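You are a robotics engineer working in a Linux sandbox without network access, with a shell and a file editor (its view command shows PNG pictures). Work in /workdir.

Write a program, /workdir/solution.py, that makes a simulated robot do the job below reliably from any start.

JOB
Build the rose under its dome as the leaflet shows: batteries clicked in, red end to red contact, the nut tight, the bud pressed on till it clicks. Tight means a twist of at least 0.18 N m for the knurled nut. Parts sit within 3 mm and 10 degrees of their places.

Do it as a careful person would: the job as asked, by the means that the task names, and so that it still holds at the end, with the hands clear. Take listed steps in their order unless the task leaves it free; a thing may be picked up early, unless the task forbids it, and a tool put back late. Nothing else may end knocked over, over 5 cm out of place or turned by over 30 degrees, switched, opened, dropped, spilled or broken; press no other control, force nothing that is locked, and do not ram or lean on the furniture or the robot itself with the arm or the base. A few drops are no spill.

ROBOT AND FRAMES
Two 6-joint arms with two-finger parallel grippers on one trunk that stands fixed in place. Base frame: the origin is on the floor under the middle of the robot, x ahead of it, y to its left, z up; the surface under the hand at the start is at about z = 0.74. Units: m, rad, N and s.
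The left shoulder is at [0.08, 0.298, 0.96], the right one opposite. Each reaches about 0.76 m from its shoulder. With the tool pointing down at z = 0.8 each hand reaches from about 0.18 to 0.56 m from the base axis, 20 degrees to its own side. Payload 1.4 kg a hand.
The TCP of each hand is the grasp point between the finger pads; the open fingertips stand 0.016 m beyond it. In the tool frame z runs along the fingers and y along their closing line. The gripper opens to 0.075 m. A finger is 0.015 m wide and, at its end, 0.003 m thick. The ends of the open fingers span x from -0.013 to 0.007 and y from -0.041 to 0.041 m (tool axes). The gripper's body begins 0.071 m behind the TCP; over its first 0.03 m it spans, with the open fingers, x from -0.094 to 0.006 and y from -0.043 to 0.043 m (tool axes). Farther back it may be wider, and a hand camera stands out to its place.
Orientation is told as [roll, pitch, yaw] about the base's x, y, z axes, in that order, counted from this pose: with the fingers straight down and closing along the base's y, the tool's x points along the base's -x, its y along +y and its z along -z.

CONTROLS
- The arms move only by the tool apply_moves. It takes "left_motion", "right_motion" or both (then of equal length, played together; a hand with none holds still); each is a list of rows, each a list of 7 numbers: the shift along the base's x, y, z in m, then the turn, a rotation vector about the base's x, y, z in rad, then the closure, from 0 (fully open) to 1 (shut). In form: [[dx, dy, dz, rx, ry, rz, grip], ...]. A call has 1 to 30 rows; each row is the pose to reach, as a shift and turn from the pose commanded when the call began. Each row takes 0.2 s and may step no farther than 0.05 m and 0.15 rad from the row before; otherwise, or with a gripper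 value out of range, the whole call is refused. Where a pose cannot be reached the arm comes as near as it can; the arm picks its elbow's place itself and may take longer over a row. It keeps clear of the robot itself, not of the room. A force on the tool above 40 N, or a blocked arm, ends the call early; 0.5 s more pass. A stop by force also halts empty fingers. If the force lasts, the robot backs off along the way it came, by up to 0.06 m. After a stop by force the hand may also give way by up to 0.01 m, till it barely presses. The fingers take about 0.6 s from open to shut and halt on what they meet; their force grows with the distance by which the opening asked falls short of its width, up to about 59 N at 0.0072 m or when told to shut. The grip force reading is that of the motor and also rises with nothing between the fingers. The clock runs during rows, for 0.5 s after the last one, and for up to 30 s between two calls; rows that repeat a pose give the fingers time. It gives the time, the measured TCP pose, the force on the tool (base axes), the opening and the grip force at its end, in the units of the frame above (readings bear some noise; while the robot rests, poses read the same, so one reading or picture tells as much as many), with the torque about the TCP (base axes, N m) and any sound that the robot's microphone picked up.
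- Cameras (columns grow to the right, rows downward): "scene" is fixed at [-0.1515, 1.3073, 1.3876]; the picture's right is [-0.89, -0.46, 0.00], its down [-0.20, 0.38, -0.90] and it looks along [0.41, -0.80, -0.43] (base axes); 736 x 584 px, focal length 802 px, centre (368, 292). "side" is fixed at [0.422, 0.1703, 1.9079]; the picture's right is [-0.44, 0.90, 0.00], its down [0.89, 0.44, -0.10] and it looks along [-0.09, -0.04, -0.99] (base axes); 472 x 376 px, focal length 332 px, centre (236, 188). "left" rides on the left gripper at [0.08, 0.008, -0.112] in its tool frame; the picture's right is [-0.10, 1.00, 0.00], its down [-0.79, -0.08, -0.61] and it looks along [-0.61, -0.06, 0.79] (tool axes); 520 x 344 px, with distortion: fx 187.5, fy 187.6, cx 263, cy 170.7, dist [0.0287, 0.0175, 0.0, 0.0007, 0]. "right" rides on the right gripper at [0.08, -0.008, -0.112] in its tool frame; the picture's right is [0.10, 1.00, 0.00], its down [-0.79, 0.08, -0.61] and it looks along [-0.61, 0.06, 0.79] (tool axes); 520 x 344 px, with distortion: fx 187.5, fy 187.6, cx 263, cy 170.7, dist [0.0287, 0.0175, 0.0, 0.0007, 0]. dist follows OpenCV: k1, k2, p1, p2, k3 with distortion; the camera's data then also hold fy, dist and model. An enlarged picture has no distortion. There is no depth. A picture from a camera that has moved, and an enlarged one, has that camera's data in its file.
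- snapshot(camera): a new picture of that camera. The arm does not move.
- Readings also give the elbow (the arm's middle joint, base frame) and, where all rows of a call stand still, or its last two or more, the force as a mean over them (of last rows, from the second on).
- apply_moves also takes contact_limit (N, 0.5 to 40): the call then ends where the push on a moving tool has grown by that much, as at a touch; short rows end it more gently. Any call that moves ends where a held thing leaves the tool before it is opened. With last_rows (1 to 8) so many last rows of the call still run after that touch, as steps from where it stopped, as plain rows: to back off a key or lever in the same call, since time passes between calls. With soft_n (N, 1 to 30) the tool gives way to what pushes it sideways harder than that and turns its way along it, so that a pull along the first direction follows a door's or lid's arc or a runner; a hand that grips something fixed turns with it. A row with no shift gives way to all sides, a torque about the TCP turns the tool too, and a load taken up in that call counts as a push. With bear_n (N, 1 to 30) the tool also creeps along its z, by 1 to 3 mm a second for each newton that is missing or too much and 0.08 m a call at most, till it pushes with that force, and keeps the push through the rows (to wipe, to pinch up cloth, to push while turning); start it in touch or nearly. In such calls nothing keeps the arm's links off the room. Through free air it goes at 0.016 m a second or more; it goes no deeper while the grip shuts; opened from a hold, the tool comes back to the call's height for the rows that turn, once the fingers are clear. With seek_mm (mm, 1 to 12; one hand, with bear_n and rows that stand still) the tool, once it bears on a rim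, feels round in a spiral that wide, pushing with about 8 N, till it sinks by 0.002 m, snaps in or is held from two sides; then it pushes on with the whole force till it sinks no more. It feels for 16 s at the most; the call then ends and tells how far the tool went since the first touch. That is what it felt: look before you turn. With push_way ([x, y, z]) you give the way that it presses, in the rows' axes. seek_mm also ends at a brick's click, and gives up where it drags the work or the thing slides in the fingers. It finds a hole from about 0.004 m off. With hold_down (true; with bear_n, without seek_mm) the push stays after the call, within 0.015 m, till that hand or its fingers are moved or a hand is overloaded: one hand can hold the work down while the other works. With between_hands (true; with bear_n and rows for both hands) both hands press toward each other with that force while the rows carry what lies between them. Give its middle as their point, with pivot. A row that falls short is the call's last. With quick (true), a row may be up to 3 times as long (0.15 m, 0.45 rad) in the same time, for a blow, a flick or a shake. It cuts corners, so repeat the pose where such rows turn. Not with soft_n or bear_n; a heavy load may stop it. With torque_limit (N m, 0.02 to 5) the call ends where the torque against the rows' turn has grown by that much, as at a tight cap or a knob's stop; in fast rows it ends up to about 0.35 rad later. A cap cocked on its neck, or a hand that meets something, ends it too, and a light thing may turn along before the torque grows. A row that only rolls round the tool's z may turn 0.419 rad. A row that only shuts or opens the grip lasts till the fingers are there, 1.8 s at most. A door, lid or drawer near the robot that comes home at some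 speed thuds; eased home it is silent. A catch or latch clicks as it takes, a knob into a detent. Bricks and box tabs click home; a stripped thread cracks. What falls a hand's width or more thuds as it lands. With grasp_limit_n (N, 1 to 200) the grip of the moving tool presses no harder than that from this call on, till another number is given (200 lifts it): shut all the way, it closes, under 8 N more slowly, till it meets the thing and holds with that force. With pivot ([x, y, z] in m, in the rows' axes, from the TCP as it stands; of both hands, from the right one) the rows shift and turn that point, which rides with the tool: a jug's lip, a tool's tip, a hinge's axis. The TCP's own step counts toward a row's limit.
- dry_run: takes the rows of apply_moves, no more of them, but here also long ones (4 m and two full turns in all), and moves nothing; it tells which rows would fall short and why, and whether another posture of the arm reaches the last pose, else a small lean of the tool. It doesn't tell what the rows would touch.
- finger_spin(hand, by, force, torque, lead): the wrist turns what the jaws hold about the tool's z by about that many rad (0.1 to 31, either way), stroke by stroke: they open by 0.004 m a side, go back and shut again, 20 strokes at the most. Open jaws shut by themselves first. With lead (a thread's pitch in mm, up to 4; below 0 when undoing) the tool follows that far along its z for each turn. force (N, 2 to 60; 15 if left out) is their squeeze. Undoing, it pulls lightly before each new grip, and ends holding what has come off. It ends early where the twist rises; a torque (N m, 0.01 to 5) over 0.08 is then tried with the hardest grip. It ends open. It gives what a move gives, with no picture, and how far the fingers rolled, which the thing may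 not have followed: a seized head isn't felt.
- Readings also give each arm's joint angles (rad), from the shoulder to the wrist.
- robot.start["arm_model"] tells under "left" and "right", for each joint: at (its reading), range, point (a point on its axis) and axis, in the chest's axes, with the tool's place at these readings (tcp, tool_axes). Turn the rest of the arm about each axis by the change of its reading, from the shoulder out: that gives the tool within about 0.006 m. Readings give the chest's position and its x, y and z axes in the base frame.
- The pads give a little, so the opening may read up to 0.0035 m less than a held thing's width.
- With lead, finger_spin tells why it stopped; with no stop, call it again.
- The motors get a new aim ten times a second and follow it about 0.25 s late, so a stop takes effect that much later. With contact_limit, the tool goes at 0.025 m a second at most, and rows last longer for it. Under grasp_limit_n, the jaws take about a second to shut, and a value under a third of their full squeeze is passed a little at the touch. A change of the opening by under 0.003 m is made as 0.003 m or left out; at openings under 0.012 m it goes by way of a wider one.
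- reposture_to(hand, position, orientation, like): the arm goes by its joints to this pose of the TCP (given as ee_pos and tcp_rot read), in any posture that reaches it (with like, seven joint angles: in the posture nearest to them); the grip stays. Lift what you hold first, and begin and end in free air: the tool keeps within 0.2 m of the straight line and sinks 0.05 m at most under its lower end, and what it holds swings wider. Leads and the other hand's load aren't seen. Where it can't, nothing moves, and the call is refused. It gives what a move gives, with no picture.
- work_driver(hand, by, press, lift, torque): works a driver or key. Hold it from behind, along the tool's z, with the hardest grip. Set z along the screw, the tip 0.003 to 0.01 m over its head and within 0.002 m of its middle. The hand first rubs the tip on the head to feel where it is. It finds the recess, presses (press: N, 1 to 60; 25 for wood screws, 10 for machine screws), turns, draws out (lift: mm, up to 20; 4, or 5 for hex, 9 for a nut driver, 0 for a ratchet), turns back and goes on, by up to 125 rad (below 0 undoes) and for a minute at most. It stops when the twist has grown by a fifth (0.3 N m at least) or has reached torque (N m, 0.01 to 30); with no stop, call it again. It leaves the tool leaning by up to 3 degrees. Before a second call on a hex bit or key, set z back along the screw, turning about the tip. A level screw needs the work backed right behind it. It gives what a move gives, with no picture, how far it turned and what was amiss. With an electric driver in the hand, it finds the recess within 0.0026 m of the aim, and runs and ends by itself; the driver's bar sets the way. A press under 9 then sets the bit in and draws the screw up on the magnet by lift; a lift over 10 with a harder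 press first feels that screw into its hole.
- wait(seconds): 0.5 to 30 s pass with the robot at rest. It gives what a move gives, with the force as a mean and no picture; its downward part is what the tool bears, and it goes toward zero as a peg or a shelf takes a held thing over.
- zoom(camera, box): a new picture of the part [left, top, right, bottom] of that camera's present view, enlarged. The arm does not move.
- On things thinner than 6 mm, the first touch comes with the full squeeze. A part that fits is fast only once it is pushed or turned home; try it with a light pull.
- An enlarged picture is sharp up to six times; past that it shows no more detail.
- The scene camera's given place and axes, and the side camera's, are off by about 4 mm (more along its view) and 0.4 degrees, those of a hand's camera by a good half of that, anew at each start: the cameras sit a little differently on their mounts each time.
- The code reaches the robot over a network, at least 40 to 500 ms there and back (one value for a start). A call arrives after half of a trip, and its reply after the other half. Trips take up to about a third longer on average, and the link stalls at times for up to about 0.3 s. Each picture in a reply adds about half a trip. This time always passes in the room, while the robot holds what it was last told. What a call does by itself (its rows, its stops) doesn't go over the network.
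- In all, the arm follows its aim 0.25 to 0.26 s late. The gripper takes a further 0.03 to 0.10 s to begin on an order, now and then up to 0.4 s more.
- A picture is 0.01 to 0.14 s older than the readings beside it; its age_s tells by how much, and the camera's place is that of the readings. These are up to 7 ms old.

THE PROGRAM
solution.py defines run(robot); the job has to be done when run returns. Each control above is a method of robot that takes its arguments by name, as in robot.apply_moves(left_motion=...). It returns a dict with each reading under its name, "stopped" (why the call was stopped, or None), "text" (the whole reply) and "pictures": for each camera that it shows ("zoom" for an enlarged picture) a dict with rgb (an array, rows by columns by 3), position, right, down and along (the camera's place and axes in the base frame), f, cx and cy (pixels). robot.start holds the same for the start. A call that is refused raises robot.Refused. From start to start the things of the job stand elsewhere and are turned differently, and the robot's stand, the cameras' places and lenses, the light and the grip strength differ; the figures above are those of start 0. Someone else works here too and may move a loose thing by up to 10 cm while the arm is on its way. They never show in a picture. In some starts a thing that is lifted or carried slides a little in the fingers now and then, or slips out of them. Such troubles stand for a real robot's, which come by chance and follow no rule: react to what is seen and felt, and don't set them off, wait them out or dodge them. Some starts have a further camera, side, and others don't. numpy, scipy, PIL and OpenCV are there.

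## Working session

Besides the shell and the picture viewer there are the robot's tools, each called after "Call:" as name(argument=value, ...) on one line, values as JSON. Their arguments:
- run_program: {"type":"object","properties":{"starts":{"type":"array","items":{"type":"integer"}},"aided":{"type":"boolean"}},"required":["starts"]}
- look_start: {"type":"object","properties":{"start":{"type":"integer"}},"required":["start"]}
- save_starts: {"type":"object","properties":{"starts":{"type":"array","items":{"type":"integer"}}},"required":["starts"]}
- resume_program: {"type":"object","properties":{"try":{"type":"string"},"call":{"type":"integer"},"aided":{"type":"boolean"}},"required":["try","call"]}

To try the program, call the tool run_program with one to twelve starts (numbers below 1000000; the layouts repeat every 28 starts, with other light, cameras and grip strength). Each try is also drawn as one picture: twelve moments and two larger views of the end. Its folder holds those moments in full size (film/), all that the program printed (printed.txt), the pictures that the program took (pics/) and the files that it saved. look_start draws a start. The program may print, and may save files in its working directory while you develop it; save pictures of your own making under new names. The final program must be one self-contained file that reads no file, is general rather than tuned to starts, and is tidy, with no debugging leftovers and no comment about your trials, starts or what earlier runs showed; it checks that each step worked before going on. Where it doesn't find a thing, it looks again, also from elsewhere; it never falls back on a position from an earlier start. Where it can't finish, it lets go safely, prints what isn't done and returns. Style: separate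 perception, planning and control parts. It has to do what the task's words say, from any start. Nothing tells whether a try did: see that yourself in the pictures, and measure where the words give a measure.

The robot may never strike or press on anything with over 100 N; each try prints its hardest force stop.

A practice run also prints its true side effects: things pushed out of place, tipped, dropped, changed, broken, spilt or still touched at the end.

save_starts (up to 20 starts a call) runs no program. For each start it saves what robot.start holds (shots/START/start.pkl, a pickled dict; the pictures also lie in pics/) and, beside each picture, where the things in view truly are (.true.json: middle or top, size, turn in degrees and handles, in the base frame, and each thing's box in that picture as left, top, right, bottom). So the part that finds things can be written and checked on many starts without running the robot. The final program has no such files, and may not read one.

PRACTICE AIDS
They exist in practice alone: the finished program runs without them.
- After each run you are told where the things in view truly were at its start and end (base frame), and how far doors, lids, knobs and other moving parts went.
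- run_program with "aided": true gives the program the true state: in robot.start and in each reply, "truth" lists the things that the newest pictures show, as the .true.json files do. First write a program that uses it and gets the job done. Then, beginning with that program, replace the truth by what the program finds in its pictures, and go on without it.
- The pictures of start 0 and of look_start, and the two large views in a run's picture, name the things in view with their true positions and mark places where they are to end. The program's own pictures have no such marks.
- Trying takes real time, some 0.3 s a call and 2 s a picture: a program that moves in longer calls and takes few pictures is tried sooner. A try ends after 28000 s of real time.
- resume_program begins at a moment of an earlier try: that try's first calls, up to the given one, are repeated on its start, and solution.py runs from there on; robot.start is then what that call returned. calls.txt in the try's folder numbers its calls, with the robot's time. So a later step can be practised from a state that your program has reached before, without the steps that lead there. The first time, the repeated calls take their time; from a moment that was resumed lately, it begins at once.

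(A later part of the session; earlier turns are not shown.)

```bash
cd /workdir; cat src/planner.py; cat src/grasps.py
```

```text
from functools import lru_cache
import numpy as np
from scipy.spatial.transform import Rotation
from geometry import *
from kinematics import *
from shapes import *
from collision import *
from grasps import *
from bench import *

# ----------------------------------------------------------------------------
# Choosing hands and grasps: straight to the seat, by way of the other hand, or by way of the table.
# ----------------------------------------------------------------------------
PARKED = np.array([-0.4, -0.55, 1.6, 1.3, np.pi / 2, 0])
LIFT = 0.035
SCANT = 0.03
HANDOVER_COST, STAGING_COST = 2.5, 4.0
OTHER = {"left": "right", "right": "left"}
MEETINGS = np.array([pose(place, matrix) for place in [(0.36, 0, 0.88), (0.42, 0.1, 0.88), (0.42, -0.1, 0.88), (0.4, 0, 0.97)]
                     for matrix in Rotation.random(1200, 0).as_matrix()])


def strain(model, tools, slack=0.06):
    """How awkward each tool pose is for the arm; endless if it leaves the joints less than this slack."""
    joints = model.solve(tools)
    room = np.minimum(joints - JOINT_LOW, JOINT_HIGH - joints)
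    room[..., 2] = np.minimum(room[..., 2], joints[..., 2] - FOREARM_BEND - 0.2)
    cost = 5 * (np.clip(0.4 - room, 0, None) ** 2).sum(-1) + 0.7 * (1 + tools[..., 2, 2])
    return np.where(model.slack(joints) > slack, cost, np.inf)


def cheapest(entries):
    """The best result among (lower bound, function) entries; each function gives something with a cost, or None."""
    best = None
    for bound, settle in sorted(entries, key=lambda entry: entry[0]):
        if bound >= (best.cost - 0.03 if best else np.inf):
            break
        result = settle()
        if result and (best is None or result.cost < best.cost):
            best = result
    return best


def lowest(bounds, settle, most):
    """As cheapest, for an array of bounds and a function of their index."""
    order = np.argsort(bounds, axis=None)[:most]
    return cheapest((bounds.flat[flat], lambda flat=flat: settle(*np.unravel_index(flat, bounds.shape))) for flat in order)


class Move:
    """A hand's pose at a part, with the opening on the way in or out, and the height at which it lets go."""

    def __init__(self, hand, grasp, part, opening, cost, release=0.0):
        self.hand, self.grasp, self.part, self.opening, self.cost, self.release = hand, grasp, part, opening, cost, release

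    @property
    def tool(self):
        return self.part @ self.grasp.pose

    def dearer(self, extra):
        return Move(self.hand, self.grasp, self.part, self.opening, self.cost + extra, self.release)


class Choices:
    """The costs of these grasps on a part at any of these poses; bounds are by reach alone.

    The more slack is asked of the joints, the more room is asked round the hand.
    """

    def __init__(self, model, obstacles, parts, grasps, slack):
        self.model, self.obstacles, self.parts, self.grasps, self.slack = model, obstacles, parts, grasps, slack
        self.margin = 1.2 * MM if slack > SCANT else 0.0
        self.known = {}

    def reach(self, *ways):
        return np.max([strain(self.model, tools, self.slack) for tools in ways], 0)

    def tightness(self, tools, width):
        """The cost of the least clearance at these poses."""
        balls = arm_balls(self.model, self.model.solve(np.array(tools)), width)
        room = table_room(balls).min() + 0.5 * MM
        for posture in balls:
            if not room > self.margin:
                return np.inf
            room = min(room, self.obstacles.room(posture, 4 * MM))
        return 0.2 * (4 - room / MM) if room > self.margin else np.inf

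    def best(self, index):
        if index not in self.known:
            self.known[index] = cheapest(
                (bounds.min(), lambda rank=rank, bounds=bounds: lowest(bounds, lambda turn: self.settle(index, turn, rank), 6))
                for rank, bounds in enumerate(self.bounds[index].reshape(len(self.parts), -1).T))
        return self.known[index]

    @property
    def least(self):
        return self.bounds.reshape(len(self.grasps), -1).min(1)


def tips_over_table(tools, widths):
    """Whether the fingers and the palm stay over the table, for tool poses by grasp."""
    corners = np.vstack([finger_rings(0)[[0, 2, -1]].reshape(-1, 3) * MM, [(0.093, 0.013, -0.1), (0.007, 0.02, -0.062)]])
    heights = (tools[..., 2, [0, 2]] @ corners[:, [0, 2]].T - abs(tools[..., 2, 1:2]) * (corners[:, 1] + widths[:, None, None] / 2))
    return heights.min(-1) + tools[..., 2, 3] > TABLE_HEIGHT + 0.9 * MM


class Picks(Choices):
    def __init__(self, model, obstacles, parts, grasps, slack):
        super().__init__(model, obstacles, parts, grasps, slack)
        tools = parts @ np.array([grasp.pose for grasp in grasps])[:, None]
        self.bounds = self.reach(tools, backed(tools, STANDOFF), shifted(tools, LIFT * UP / 2))
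        self.bounds += np.array([grasp.cost + 1.5 * grasp.passes for grasp in grasps])[:, None]
        self.bounds[~tips_over_table(tools, np.array([grasp.openings[-1] for grasp in grasps]))] = np.inf

    def settle(self, index, turn, _):
        grasp, moves = self.grasps[index], []
        tool = self.parts[turn] @ grasp.pose
        shut = self.tightness([tool, shifted(tool, LIFT * UP / 2)], grasp.width + 2 * MM)
        for rank, opening in enumerate(grasp.openings if shut < np.inf else ()):
            if grasp.fits(opening):
                cost = max(shut, self.tightness([backed(tool, back) for back in (0, 0.015, STANDOFF)], opening)) + 0.25 * rank
                moves.append(Move(self.model.hand, grasp, self.parts[turn], opening, self.bounds[index, turn] + cost))
                if cost <= shut + 0.25 * (rank + 1):
                    break
        return min((move for move in moves if move.cost < np.inf), key=lambda move: move.cost, default=None)


class Places(Choices):
    """The part comes straight down from the entry height and is let go at one of the release heights."""

    def __init__(self, model, obstacles, parts, grasps, slack, entry, releases):
        super().__init__(model, obstacles, parts, grasps, slack)
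        self.entry, self.releases = entry, releases
        tools = parts @ np.array([grasp.settled for grasp in grasps])[:, None]
        top = self.reach(shifted(tools, entry * UP)) / 2
        lowered = [shifted(tools, release * UP) for release in releases]
        self.bounds = np.stack([np.maximum(top, self.reach(low, backed(low, 0.03))) + 0.3 * rank
                                for rank, low in enumerate(lowered)], -1)
        self.bounds[~tips_over_table(tools, np.array([grasp.width for grasp in grasps])) & (releases[-1] < 5 * MM)] = np.inf

    def settle(self, index, turn, rank):
        grasp, release = self.grasps[index], self.releases[rank]
        tool = shifted(self.parts[turn] @ grasp.settled, release * UP)
        way, opening = [backed(tool, back) for back in (0, 0.012, 0.03)], grasp.width + 7 * MM
        cost = self.tightness(way, opening)
        if cost > 0.1:
            opening = grasp.width + 3 * MM
            cost = self.tightness(way, opening) + 0.1
        if cost < np.inf:
            cost = max(cost, self.tightness([shifted(tool, share * (self.entry - release) * UP) for share in (0.1, 0.4, 1)],
                                            grasp.width))
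        cost += self.bounds[index, turn, rank]
        return Move(self.model.hand, grasp, self.parts[turn], opening, cost, release) if cost < np.inf else None


@lru_cache(64)
def hand_surface(width):
    return Obstacles([hand_balls(width)[:, :3]])


class Planner:
    """Plans for one part and one step, on the bench as it is now."""

    def __init__(self, models, bench, thing, step):
        self.models, self.bench, self.thing, self.kind, self.step = models, bench, thing, thing.kind, step
        self.shapes = [other.shape for other in bench.things if other is not thing]
        self.obstacles = {hand: Obstacles.of(self.shapes, arm_balls(models[OTHER[hand]], PARKED, 0.04, fine=False)[:, :3])
                          for hand in HANDS}
        self.grasps = grasps_of(self.kind)
        self.seats = bench.of(BASE)[0].pose @ step.seat @ self.kind.turns
        self.places = {hand: self.seating(hand, self.grasps, 0.1) for hand in HANDS}
        self.handovers = {}

    def seating(self, hand, grasps, slack):
        places = Places(self.models[hand], self.obstacles[hand], self.seats, grasps, slack, self.step.entry, self.step.releases)
        places.bounds[[not grasp.places for grasp in grasps]] = np.inf
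        return places

    def seat(self, hand, held):
        """How this hand puts the part that it holds in its seat, or None."""
        return self.seating(hand, [held], SCANT).best(0)

    def meeting(self, giver, held, taken):
        """The part's pose at which the two hands can both hold it."""
        taker = OTHER[giver]
        giving, taking = MEETINGS @ held.settled, MEETINGS @ taken.pose
        bounds = strain(self.models[giver], giving) + strain(self.models[taker], taking)
        bounds += (strain(self.models[giver], backed(giving, 0.03)) + strain(self.models[taker], backed(taking, STANDOFF))) / 9

        def settle(index):
            balls = [arm_balls(self.models[hand], self.models[hand].solve(tool), 0.02, fine=False)
                     for hand, tool in ((giver, giving[index]), (taker, backed(taking[index], STANDOFF)))]
            room = min(self.obstacles[giver].room(balls[0]), self.obstacles[taker].room(balls[1]), *map(table_room, balls),
                       Obstacles([balls[0][:, :3]]).room(balls[1]))
            return Move(taker, taken, MEETINGS[index], taken.openings[0], bounds[index] / 2) if room > 0.02 else None

        return lowest(bounds, settle, 25)

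    def handover(self, giver, held):
        """How the other hand takes the part over so that it can seat it, or None."""
        places = self.places[OTHER[giver]]

        def settle(index):
            taken = self.grasps[index]
            between_hands = inverse(held.settled) @ taken.pose
            coming = moved(np.array([backed(between_hands, back) for back in (0, 0.02)]), hand_balls(round(taken.openings[0], 3)))
            room = hand_surface(round(held.width + 4 * MM, 3)).room(coming, 0.02).min()
            place = room > 6 * MM and taken.fits(taken.openings[0]) and places.best(index)
            meeting = place and self.meeting(giver, held, taken)
            return meeting and meeting.dearer(place.cost + taken.cost + 30 * (0.02 - room))

        key = (giver, held.settled.tobytes())
        if key not in self.handovers:
            bounds = places.least + [grasp.cost if grasp.passes or held.passes else np.inf for grasp in self.grasps]
            self.handovers[key] = lowest(bounds + 0.4, settle, 40)
        return self.handovers[key]

    def onward(self, hand):
        """For each grasp, a lower bound of what it costs to seat the part straight away, and by the other hand."""
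        passing = self.places[OTHER[hand]].least[[grasp.passes for grasp in self.grasps]].min(initial=np.inf)
        return self.places[hand].least, np.array([np.inf if grasp.passes else HANDOVER_COST + 1 + passing
                                                  for grasp in self.grasps])

    def pick(self, part, staging=True):
        """The best way to pick the part up from this pose, with all that follows counted in, or None."""
        entries = []
        for hand in HANDS:
            picks = Picks(self.models[hand], self.obstacles[hand], part @ self.kind.turns, self.grasps, 0.05)
            direct, passed = self.onward(hand)
            ways = [(direct, lambda index, hand=hand: self.places[hand].best(index), 0),
                    (passed, lambda index, hand=hand: self.handover(hand, self.grasps[index]), HANDOVER_COST)]
            if staging:
                ways.append((self.put_down_bounds(hand) + STAGING_COST + 2 * HANDOVER_COST * (self.kind is PETAL),
                             None, STAGING_COST))
            for bounds, sequel, extra in ways:
                def settle(index, picks=picks, sequel=sequel, extra=extra, bounds=bounds):
                    move = picks.best(index)
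                    if move and not sequel:
                        return move.dearer(bounds[index])
                    after = move and sequel(index)
                    return after and move.dearer(after.cost + extra)

                totals = picks.least + bounds
                entries += [(totals[index], lambda index=index, settle=settle: settle(index))
                            for index in np.argsort(totals)[:120] if totals[index] < np.inf]
        return cheapest(entries)

    def confirm(self, move, part):
        """The same grasp on the part at this pose, if it can still be had, or None."""
        picks = Picks(self.models[move.hand], self.obstacles[move.hand], part[None], [move.grasp], SCANT)
        picks.bounds[:] = picks.reach(part[None] @ move.grasp.pose)
        return picks.best(0)

    def rest_poses(self, spots):
        return np.array([pose(spot) @ at(yaw=yaw) @ rest @ pose(-self.kind.mesh.middle * (1, 1, 0))
                         for spot in spots for rest in self.kind.rests
                         for yaw in (range(0, 360, 20) if abs(rest[2, 2]) < 0.99 else range(0, 90, 30))])

    def put_down_bounds(self, hand):
        """For each grasp, how well the hand could set the part down at rest before itself."""
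        parts = self.rest_poses([(0.42, 0.05 * self.models[hand].chain.side, TABLE_HEIGHT)])
        parts = (parts[:, None] @ self.kind.turns[::max(1, len(self.kind.turns) // 12)]).reshape(-1, 4, 4)
        least = Places(self.models[hand], None, parts, self.grasps, 0.05, LIFT, np.array([2 * MM])).least
        return np.minimum(least, 3)

    def free_spots(self, count=10):
        """Bare places on the table, as wide apart and as roomy as may be."""
        spots = np.stack(np.meshgrid(np.arange(0.24, 0.6, 0.015), np.arange(-0.35, 0.35, 0.015), [TABLE_HEIGHT]), -1).reshape(-1, 3)
        ground = np.vstack([surface(*shape)[::3] for shape in self.shapes]) * (1, 1, 0)
        room = cKDTree(ground).query(spots * (1, 1, 0))[0]
        room = np.minimum(room, [cv2.pointPolygonTest(self.bench.corners, spot[:2], True) - 0.01 for spot in spots])
        worth = np.minimum(room - self.kind.mesh.radius, 0.04)
        worth = np.where(worth > 5 * MM, worth + 0.06 - 0.1 * np.linalg.norm(spots[:, :2] - (0.4, 0), axis=1), 0)
        chosen = []
        while len(chosen) < count and worth.max() > 0:
            chosen.append(spots[worth.argmax()])
            worth[np.linalg.norm(spots - chosen[-1], axis=1) < 0.06] = 0
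        return chosen

    def downs(self, hand, held, parts):
        """The ways to set the held part down in these poses."""
        laid = (parts[:, None] @ self.kind.turns).reshape(-1, 4, 4)
        return Places(self.models[hand], self.obstacles[hand], laid, [held], SCANT, LIFT, np.array([2 * MM]))

    def put_away(self, hand, held, part):
        """How this hand gets rid of the part on a bare spot: at rest if it can, else as it is held; or None."""
        spots = self.free_spots()
        hanging = pose(matrix=part[:3, :3]) @ pose(-self.kind.mesh.middle)
        hanging[2, 3] -= apply(hanging, self.kind.mesh.points)[:, 2].min()
        as_held = np.array([pose(spot + rise * MM * UP) @ at(yaw=yaw) @ hanging
                            for rise in (0, 6, 15) for spot in spots for yaw in range(0, 360, 30)])
        for parts in (self.rest_poses(spots), *np.split(as_held, 3)):
            downs = self.downs(hand, held, parts)
            move = lowest(downs.bounds[0, :, 0], lambda index: downs.settle(0, index, 0), 40)
            if move:
                return move
        return None

    def stage(self, hand, held):
        """How this hand sets the part down so that it can be seated from there, or None."""
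        parts, turns = self.rest_poses(self.free_spots()), self.kind.turns
        downs = self.downs(hand, held, parts)
        laid = downs.parts
        down_bounds = downs.bounds.reshape(len(parts), len(turns))
        onward = np.full(len(parts), np.inf)
        for taker in HANDS:
            costs = np.minimum(*self.onward(taker)) + [grasp.cost for grasp in self.grasps]
            chosen = [index for index in np.argsort(costs)[:4000 // len(turns) ** 2 + 12] if costs[index] < np.inf]
            if chosen:
                picks = Picks(self.models[taker], None, laid, [self.grasps[index] for index in chosen], 0.15)
                costs = costs[chosen] - [self.grasps[index].cost for index in chosen]
                onward = np.minimum(onward, (picks.bounds + costs[:, None]).min(0).reshape(len(parts), -1).min(1))

        def settle(index):
            down = lowest(down_bounds[index], lambda turn: downs.settle(0, index * len(turns) + turn, 0), 5)
            after = down and self.pick(parts[index], staging=False)
            return after and down.dearer(after.cost)

        return lowest(down_bounds.min(1) + onward + 0.5, settle, 12)


def hardest_first(models, bench, steps):
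    """Steps whose order is free, in the order that leaves the hands most room."""
    base, order = bench.of(BASE)[0], []

    def cost(step, before):
        trial = Bench()
        trial.things = [thing for thing in bench.things if thing.kind is not step.kind or thing.holder]
        trial.things += [Thing(other.kind, base.pose @ other.seat) for other in before if other is not step]
        places = Planner(models, trial, Thing(step.kind, np.eye(4)), step).places.values()
        return min((move.cost for way in places if (move := lowest(way.least, way.best, 60))), default=np.inf)

    while len(steps) > 1:
        order.insert(0, min(steps, key=lambda step: cost(step, steps)))
        steps = [step for step in steps if step is not order[0]]
    return steps + order
from functools import lru_cache
import itertools
import numpy as np
from geometry import *
from shapes import *
from robotshape import *
from collision import *

# ----------------------------------------------------------------------------
# Ways to hold each kind of part.
# ----------------------------------------------------------------------------
STANDOFF = 0.045


def backed(tools, distance):
    """Tool poses drawn back along their fingers."""
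    return tools @ pose(-distance * UP)


class Grasp:
    """A tool pose in the part's frame; settled is where it is once the part has swivelled into line with the pads."""

    def __init__(self, kind, transform, width, cost=0.0, settled=None, gaps=(7, 4.5, 2.8), places=True, passes=False):
        self.kind, self.pose, self.width, self.cost = kind, transform, width, cost
        self.settled = transform if settled is None else settled
        self.places, self.passes = places, passes
        self.openings = [min(width + 2 * gap * MM, FULL_OPENING) for gap in gaps]

    @lru_cache(4096)
    def fits(self, opening):
        """Whether the fingers get round the part at this opening, and shut on it where they should."""
        part = own_surface(self.kind)
        coming = moved(np.array([backed(self.pose, back) for back in (0, 0.01, 0.025)]), hand_balls(round(opening, 3)))
        shut = moved(self.settled, hand_balls(round(self.width + 3 * MM, 3)))
        return part.room(coming, 2 * MM).min() > 1.5 * MM and part.room(shut, 2 * MM) > 0.6 * MM


@lru_cache
def own_surface(kind):
    return Obstacles([surface(kind.mesh, np.eye(4))])


def pinch(centre, closing, approach, depth):
    """The tool pose with the fingertips this many millimetres beyond a point."""
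    return pose(np.asarray(centre) * MM, frame(approach, closing)) @ at(0.45 * depth - 0.9, 0, depth - FINGERTIP / MM)


def across_axis(kind, width, spots, tilts, yaws=(0,), **options):
    """Pinches across the part's axis; spots are (height, depth) in order of merit, tilt 0 comes from the top."""
    return [Grasp(kind, at(yaw=yaw) @ at(z=height, pitch=tilt) @ pinch((0, 0, 0), Y_AXIS, -UP, depth), width * MM,
                  0.15 * rank, **options)
            for (rank, (height, depth)), tilt, yaw in itertools.product(enumerate(spots), tilts, yaws)]


def tab_pinches():
    """A petal is light and swivels into line when its tab is pinched askew."""
    grasps = []
    for straight in across_axis(PETAL, 4, [(-6, 4), (-6, 2.2)], range(-180, 180, 15), (0, 180)):
        for twist, roll in itertools.product(range(-30, 31, 15), (-18, 0, 18)):
            askew = at(z=13) @ at(yaw=twist, roll=roll) @ at(z=-13)
            grasps.append(Grasp(PETAL, straight.pose @ askew, 4 * MM, straight.cost + (twist / 35) ** 2 + (roll / 25) ** 2,
                                straight.pose, (8, 5.5, 3.5), places=False))
    return grasps


def edge_pinches():
    """Across a petal's whole width."""
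    edge = petal_wall(0.7, 1.0)
    straight = [Grasp(PETAL, at(edge[0], 0, edge[2]) @ at(yaw=yaw, pitch=tilt) @ pinch((0, 0, 0), Y_AXIS, -UP, depth),
                      44 * MM, 1.2 + 0.2 * (depth < 4), places=False)
                for yaw in (0, 180) for tilt in range(-180, 180, 15) for depth in (5, 2.5)]
    return straight


def wall_pinches():
    grasps = []
    for across, slant, side in itertools.product((0, -0.3, 0.3, -0.6, 0.6), range(-80, 81, 20), (1, -1)):
        centre, higher, beside = petal_wall(np.array([0.75, 0.76, 0.75]), np.array([0, 0, 0.01]) + across)
        normal = unit(np.cross(beside - centre, higher - centre))
        approach = rotation(normal * slant * DEG) @ (np.cross(normal, np.cross(normal, UP)))
        grasps.append(Grasp(PETAL, pinch(centre, side * normal, approach, 4), 3.5 * MM,
                            0.3 * abs(across) + 0.3 * (slant / 80) ** 2, gaps=(6, 4), passes=True))
    return grasps


def blade_pinches():
    slope = at(35, 0, 20, pitch=-10)
    return [Grasp(LEAF, slope @ at(yaw=yaw) @ pinch((0, 0, 0), side * UP, -X_AXIS, 5), 4 * MM, 1.0, passes=True)
            for yaw in range(-100, 101, 20) for side in (1, -1)]


@lru_cache
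def grasps_of(kind):
    every, upper = range(-180, 180, 15), range(-120, 121, 12)
    sideways = [tilt * side for tilt in range(30, 151, 12) for side in (1, -1)]
    return {
        BATTERY: lambda: across_axis(kind, 14, [(0, 4.5), (0, 3.2), (0, 2)], sideways),
        COVER: lambda: across_axis(kind, 32, [(10.5, 5), (12, 5), (14, 5)], range(-60, 61, 10)),
        NUT: lambda: across_axis(kind, 31, [(6.5, 5), (8, 5), (9.5, 5), (10, 4)], every),
        STEM: lambda: across_axis(kind, 6, [(70, 9), (90, 8), (70, 3)], upper),
        LEAF: lambda: blade_pinches() + across_axis(kind, 14, [(7, 4.5), (10, 4.5), (12.5, 4)], every,
                                                    [yaw + side for yaw in range(-45, 46, 15) for side in (0, 180)]),
        CALYX: lambda: across_axis(kind, 39, [(14, 6), (17, 5)], every, range(0, 90, 15)),
        PETAL: lambda: tab_pinches() + edge_pinches() + wall_pinches(),
        LARGE_RING: lambda: across_axis(kind, 53, [(33, 5.5), (34.5, 4)], upper, gaps=(7, 4.5)),
        SMALL_RING: lambda: across_axis(kind, 36, [(29.5, 4)], upper, gaps=(7, 4.5)),
        BUD: lambda: (across_axis(kind, 17, [(25.5, 4), (26.5, 4)], upper, passes=True)
                      + across_axis(kind, 15.5, [(10, 4), (8, 4), (7, 2.5)], sideways, places=False)),
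        DOME: lambda: across_axis(kind, 23.6, [(175, 9)], range(-90, 91, 10), gaps=(10, 7)),
    }[kind]()
```

```bash
cd /workdir; cat src/job.py src/fitter.py
```

```text
import collections
import numpy as np
from geometry import *
from kinematics import *
from shapes import *
from calibration import *
from control import *
from cameras import *
from leaflet import *
from planner import *
from survey import *
from sight import *
from skills import *
from fitter import *
from screwing import *
from scout import *

# ----------------------------------------------------------------------------
# THE JOB: the leaflet's steps in turn, each checked and tried again if need be.
# ----------------------------------------------------------------------------
TRIES = 3


class Job:
    def __init__(self, robot):
        calibration = Calibration()
        self.rig, self.models = Rig(robot, calibration.arms), calibration.arms
        cameras = Cameras(self.rig, calibration)
        self.bench = first_look(self.rig, cameras)
        self.sight = Sight(self.rig, cameras, self.bench)
        self.hands = Hands(self.rig, self.sight, self.bench)
        self.scout = Scout(self.hands)
        self.fitted, self.done, self.strays = {}, set(), []

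    def planner(self, thing, step):
        return Planner(self.models, self.bench, thing, step)

    def on_base(self, thing):
        return np.linalg.norm((thing.middle - self.bench.of(BASE)[0].middle)[:2]) < 0.07

    def take_stock(self, kind):
        """Finds again whatever has been moved or lost, and what is needed for a step with this kind of part."""
        self.strays += [thing for thing in self.scout.moved_things() if thing not in self.strays]
        while self.strays:
            thing = self.strays.pop()
            if thing in self.bench.things and thing.holder is None:
                self.scout.search(thing.kind, thing.middle)
        for needed in (BASE, kind):
            if self.bench.lacks(needed) and not self.scout.search(needed):
                raise Trouble(f"the {needed.name} is not to be found")

    def pick_up(self, step):
        """Picks up the handiest part for a step; one that lies amiss on the base comes first."""
        for _ in range(4):
            things = [thing for thing in self.bench.of(step.kind) if thing.holder is None]
            planners = [self.planner(thing, step) for thing in list(filter(self.on_base, things)) or things]
            plans = [(move, planner) for planner in planners if (move := planner.pick(planner.thing.pose))]
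            if not plans:
                raise Trouble(f"no hand can pick up the {step.kind.name}")
            move, planner = min(plans, key=lambda plan: plan[0].cost)
            thing, spin = planner.thing, inverse(planner.thing.pose) @ move.part
            note("PLAN", step.name, move.hand, "%.1f" % move.cost, np.arccos(-move.tool[2, 2]) / DEG + 1)  # dev
            look = self.hands.approach(thing, move)
            move = planner.confirm(move, thing.pose @ spin)
            if move:
                return self.hands.pick(thing, move, look, max(LIFT, step.entry * self.on_base(thing)))
        raise Trouble(f"there is no room for the fingers at the {step.kind.name}")

    def fetch(self, step):
        """Gets a part into a hand that can seat it; gives the part and that hand's move."""
        for _ in range(6):
            if not any(map(self.hands.load, HANDS)):
                self.pick_up(step)
            thing = next(filter(None, map(self.hands.load, HANDS)))
            planner, hand, held = self.planner(thing, step), thing.holder.hand, self.hands.held(thing)
            if move := planner.seat(hand, held):
                note("seat", "%.1f" % move.cost, np.arccos(-move.tool[2, 2]) / DEG + 1, move.release)  # dev
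                return thing, move
            if move := planner.handover(hand, held):
                self.hands.hand_over(thing, move)
            elif move := planner.stage(hand, held) or planner.put_away(hand, held, thing.pose):
                note("stage", move.part[:3, 3])  # dev
                self.hands.set_down(thing, move)
        raise Trouble(f"no hand can seat the {step.name}")

    def inspect(self, step, views):
        """Looks for a part in and above its seat; gives the look, and whether it has the part in the seat."""
        thing = self.fitted[step.name]
        seat = inverse(thing.holder.place) @ thing.place
        higher = [shifted(seat, height * UP) for height in np.arange(6 * MM, step.mouth + 6 * MM, 6 * MM)]
        doubts = {**neighbour_doubts(self.bench, thing.holder, thing.middle), thing: loose(thing.kind, 2.5 * MM, 4 * DEG)}
        look = self.sight.locate(views, thing, doubts, higher)
        found = look.links[thing].pose
        miss = apply(found, thing.kind.mesh.middle) - apply(seat, thing.kind.mesh.middle)
        miss[2] -= np.clip(miss[2], 0, step.leeway)
        lean = turn_angles(found, seat) if thing.kind.symmetry in (1, 4) else np.arccos(min(1, found[:3, 2] @ seat[:3, 2]))
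        note("CHECK", look, thing, thing.holder, miss, "%.0f" % (lean / DEG))  # dev
        return look, look.agreement(thing) > LIKELY and abs(miss).max() < 3.5 * MM and lean < 10 * DEG

    def unfit(self, name, transform):
        """Counts a part as loose again."""
        thing = self.fitted.pop(name)
        thing.put_on(None, transform)
        self.done.discard(name)
        return thing

    def audit(self, views):
        """Strikes off the parts that these views show to be gone from their seats."""
        for name, thing in reversed(list(self.fitted.items())):
            look = self.sight.examine(views, built_doubts(thing))
            share, count = look.fit.agreement(look.links[thing])
            note("audit", name, "%.2f" % share, count)  # dev
            if share < 0.25 and count > 150 and not any(other.holder is thing for other in self.fitted.values()):
                self.strays.append(self.unfit(name, thing.pose))

    def check(self, step, hand):
        """Makes sure that a part that was let go is in its seat; one that is seen nowhere else is taken to be."""
        thing = self.fitted[step.name]
        marks, points = marks_on(thing), box(thing.middle, thing.kind.mesh.radius + 0.01)
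        look, seated = self.inspect(step, self.sight.pictures(hand, marks, points, 2))
        if not seated:
            views = self.scout.views_round(marks, box(thing.middle, thing.kind.mesh.radius + 0.03), 2)
            look, seated = self.inspect(step, views)
        if seated:
            look.adopt()
        elif look.agreement(thing) > LIKELY:
            self.unfit(step.name, thing.holder.pose @ look.links[thing].pose)
        else:
            self.audit(views)
            if step.name in self.fitted and self.scout.lies_elsewhere(thing):
                self.bench.things.remove(self.unfit(step.name, thing.pose))
        if step.name not in self.fitted:
            raise Trouble("it is not in its seat")

    def recover(self, step):
        """Gets the hands clear after trouble, and finds out whether they still hold anything."""
        for hand in HANDS:
            thing = self.hands.load(hand)
            if thing:
                self.hands.rise(hand, 0.04)
            self.rig.regain(hand)
            if thing and not self.hands.check_hold(thing):
                self.put_away(step)
                raise Missing(thing)

    def put_away(self, step):
        for thing in filter(None, map(self.hands.load, HANDS)):
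            move = self.planner(thing, step).put_away(thing.holder.hand, self.hands.held(thing), thing.pose)
            if move:
                self.hands.set_down(thing, move)

    def carry_out(self, step):
        hand = HANDS[0]
        if step.name not in self.fitted:
            thing, move = self.fetch(step)
            hand = move.hand
            Insertion(self.hands, thing, step, self.bench.of(step.target)[0], move).run()
            self.fitted[step.name] = thing
        self.check(step, hand)
        if step.kind is NUT:
            Screwing(self.hands, self.fitted[step.name], self.bench.of(BASE)[0]).run()
        self.done.add(step.name)

    def steps_left(self):
        return [step for step in STEPS if step.name not in self.done]

    def next_step(self):
        steps = self.steps_left()
        alike = [step for step in steps if step.kind is steps[0].kind]
        begun = [step for step in alike if step.name in self.fitted]
        if begun:
            return begun[0]
        if steps[0].kind in IN_ANY_ORDER and self.bench.of(BASE):
            return hardest_first(self.models, self.bench, alike)[0]
        return steps[0]

    def stand_down(self, step):
        """Sets down what is held and takes the hands clear."""
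        for action in (lambda: self.put_away(step), *[lambda hand=hand: self.hands.park(hand) for hand in HANDS]):
            try:
                action()
            except Trouble as trouble:
                print(trouble)

    def run(self):
        failures, step, troubled = collections.Counter(), None, False
        while self.steps_left() and max(failures.values(), default=0) < TRIES:
            try:
                if troubled:
                    self.recover(step)
                step = self.next_step()
                self.take_stock(step.kind)
                self.carry_out(step)
                troubled = False
                checkpoint(self, step)  # dev
            except Trouble as trouble:
                print(f"{step.name}: {trouble}")
                note("TROUBLE", str(trouble))  # dev
                self.strays += [trouble.thing] if isinstance(trouble, Missing) else []
                failures[step.name] += 1
                troubled = True
        self.stand_down(step)
        left = [step.name for step in self.steps_left()]
        print("Not done: " + ", ".join(left) if left else "The rose stands under its dome.")


def checkpoint(job, step):  # dev
    pass  # dev


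def run(robot):
    Job(robot).run()
import numpy as np
from scipy.special import expit
from geometry import *
from shapes import *
from control import *
from planner import *
from sight import *
from skills import *

# ----------------------------------------------------------------------------
# Putting a held part in its seat.
# ----------------------------------------------------------------------------


class Groping:
    """Where a hole may lie against where it was seen, given the places at which the part did not go in."""

    SPOTS = np.stack(np.meshgrid(*[np.linspace(-4, 4, 25)] * 2, [0]), -1).reshape(-1, 3) * MM

    def __init__(self, play):
        self.finds = lambda offsets: expit((play - np.linalg.norm(offsets, axis=-1)) / (0.25 * MM))
        self.chances = (1 + (self.SPOTS ** 2).sum(1) / (1.5 * MM) ** 2) ** -2.5

    def failed(self, offset):
        self.chances *= 1 - 0.85 * self.finds(self.SPOTS - offset * (1, 1, 0))

    def best(self):
        return self.SPOTS[(self.finds(self.SPOTS[:, None] - self.SPOTS) @ self.chances).argmax()]


class Insertion:
    """One try at seating the part that a hand holds; offsets count from the seat, in the axes of what takes it."""

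    def __init__(self, hands, thing, step, target, move):
        self.hands, self.rig, self.sight = hands, hands.rig, hands.sight
        self.thing, self.step, self.target, self.move = thing, step, target, move
        self.arm, self.hand = thing.holder, move.hand
        self.base = hands.bench.of(BASE)[0]
        self.seat = inverse(self.base.pose @ target.place) @ move.part
        self.socket, self.aside = target.pose, np.zeros(3)
        points = apply(move.part, thing.kind.mesh.points)
        self.foot = apply(inverse(move.part), points[points[:, 2] < points[:, 2].min() + MM].mean(0))

    @property
    def tip(self):
        return apply(self.thing.local, self.foot)

    @property
    def offset(self):
        """Where the part's foot is against its seat."""
        return apply(inverse(self.socket) @ self.arm.pose, self.tip) - apply(self.seat, self.foot)

    def at_height(self, height):
        """The tool's pose with the part's foot so high over the seat; the part stays upright though its socket leans."""
        part = self.socket @ shifted(self.seat, self.aside + height * UP)
        foot = pose(apply(part, self.foot))
        upright = foot @ pose(matrix=rotation(np.cross(self.socket[:3, 2], UP))) @ inverse(foot) @ part
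        return self.arm.eased(upright @ inverse(self.thing.local), self.tip)

    def aim(self):
        """Looks at the part over its seat."""
        marks, seat = marks_on(self.thing, 0.025), apply(self.target.pose @ self.seat, self.foot)
        points = np.vstack([box(marks.mean(0), 0.03), marks, box(seat, 0.01)])
        views = self.sight.pictures(self.hand, marks, points, 2)
        doubts = {**neighbour_doubts(self.hands.bench, self.target, seat), self.thing: loose(self.thing.kind, 1.5 * MM, 3 * DEG)}
        look = self.sight.locate(views, self.thing, doubts)
        note("aim", look, self.thing, self.target)  # dev
        if look.agreement(self.thing) < POSSIBLE:
            raise Trouble(f"the {self.thing.kind.name} is not seen in the fingers")
        if look.agreement(self.base) < POSSIBLE and self.target is self.base:
            raise Missing(self.base)
        look.adopt()
        self.socket = look.correction(self.arm) @ self.target.pose

    def hover(self):
        over = self.step.sighting
        self.rig.glide(self.hand, self.at_height(over))
        self.hands.watch(self.hand, marks_on(self.thing, 0.025))
        for _ in range(3):
            self.aim()
            note("hover", self.offset)  # dev
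            if np.linalg.norm(self.offset[:2]) < 3 * MM and turn_angles(self.arm.pose, self.at_height(over)) < 4 * DEG:
                return
            self.rig.glide(self.hand, self.at_height(over))

    def enter(self):
        """Lowers the part until it is in the mouth."""
        step, groping = self.step, Groping(self.step.play)
        for attempt in range(10):
            self.aside = groping.best()
            over = self.at_height(step.mouth + 3 * MM)
            self.rig.glide(self.hand, over)
            self.rig.trim(self.hand, over, self.tip, max(0.8 * step.play, MM))
            start = self.offset
            self.rig.glide(self.hand, self.at_height(step.inside - 4 * MM), speed=0.06)
            note("lowered", self.aside, start, self.offset, step.mouth)  # dev
            if self.offset[2] > step.inside:
                self.rig.press(self.hand, self.arm.pose, -5 * UP)
                note("pushed", self.offset, self.rig.heard)  # dev
            if self.offset[2] < step.inside:
                self.aside = self.offset * (1, 1, 0)
                return
            groping.failed((start + self.aside) / 2)
            self.rig.glide(self.hand, self.at_height(step.sighting))
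            self.aim()
        raise Trouble(f"the {step.name} does not go in")

    def snap(self):
        for force in (4, 8, 13, 20, 28):
            self.rig.press(self.hand, self.at_height(self.offset[2]), -force * UP)
            note("snap", force, self.offset, self.rig.heard)  # dev
            if "snap" in self.rig.heard or "click" in self.rig.heard:
                return
        raise Trouble(f"the {self.step.name} does not click")

    def lower(self):
        self.rig.glide(self.hand, self.at_height(self.move.release - 2 * MM), speed=0.15)
        note("down", self.offset, self.move.release)  # dev
        if self.offset[2] > self.move.release + 2.5 * MM:
            self.rig.press(self.hand, self.arm.pose, -5 * UP)
            note("pushed", self.offset)  # dev

    def release(self):
        """The nut stays on top of its thread, and all else is in its seat."""
        self.thing.place = self.target.place @ self.seat
        height = self.offset[2] if self.thing.kind is NUT else 0
        self.thing.put_on(self.target, self.target.pose @ shifted(self.seat, height * UP))
        self.hands.let_go(self.hand, self.thing, self.move.opening)

    def run(self):
        self.hands.reach(self.hand, self.at_height(self.step.entry))
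        self.rig.heard = ""
        try:
            self.hover()
            self.enter()
            if self.thing.kind in (BATTERY, BUD):
                self.snap()
            elif self.thing.kind is not NUT:
                self.lower()
        except Trouble:
            self.rig.glide(self.hand, self.at_height(self.step.entry))
            raise
        self.release()
```

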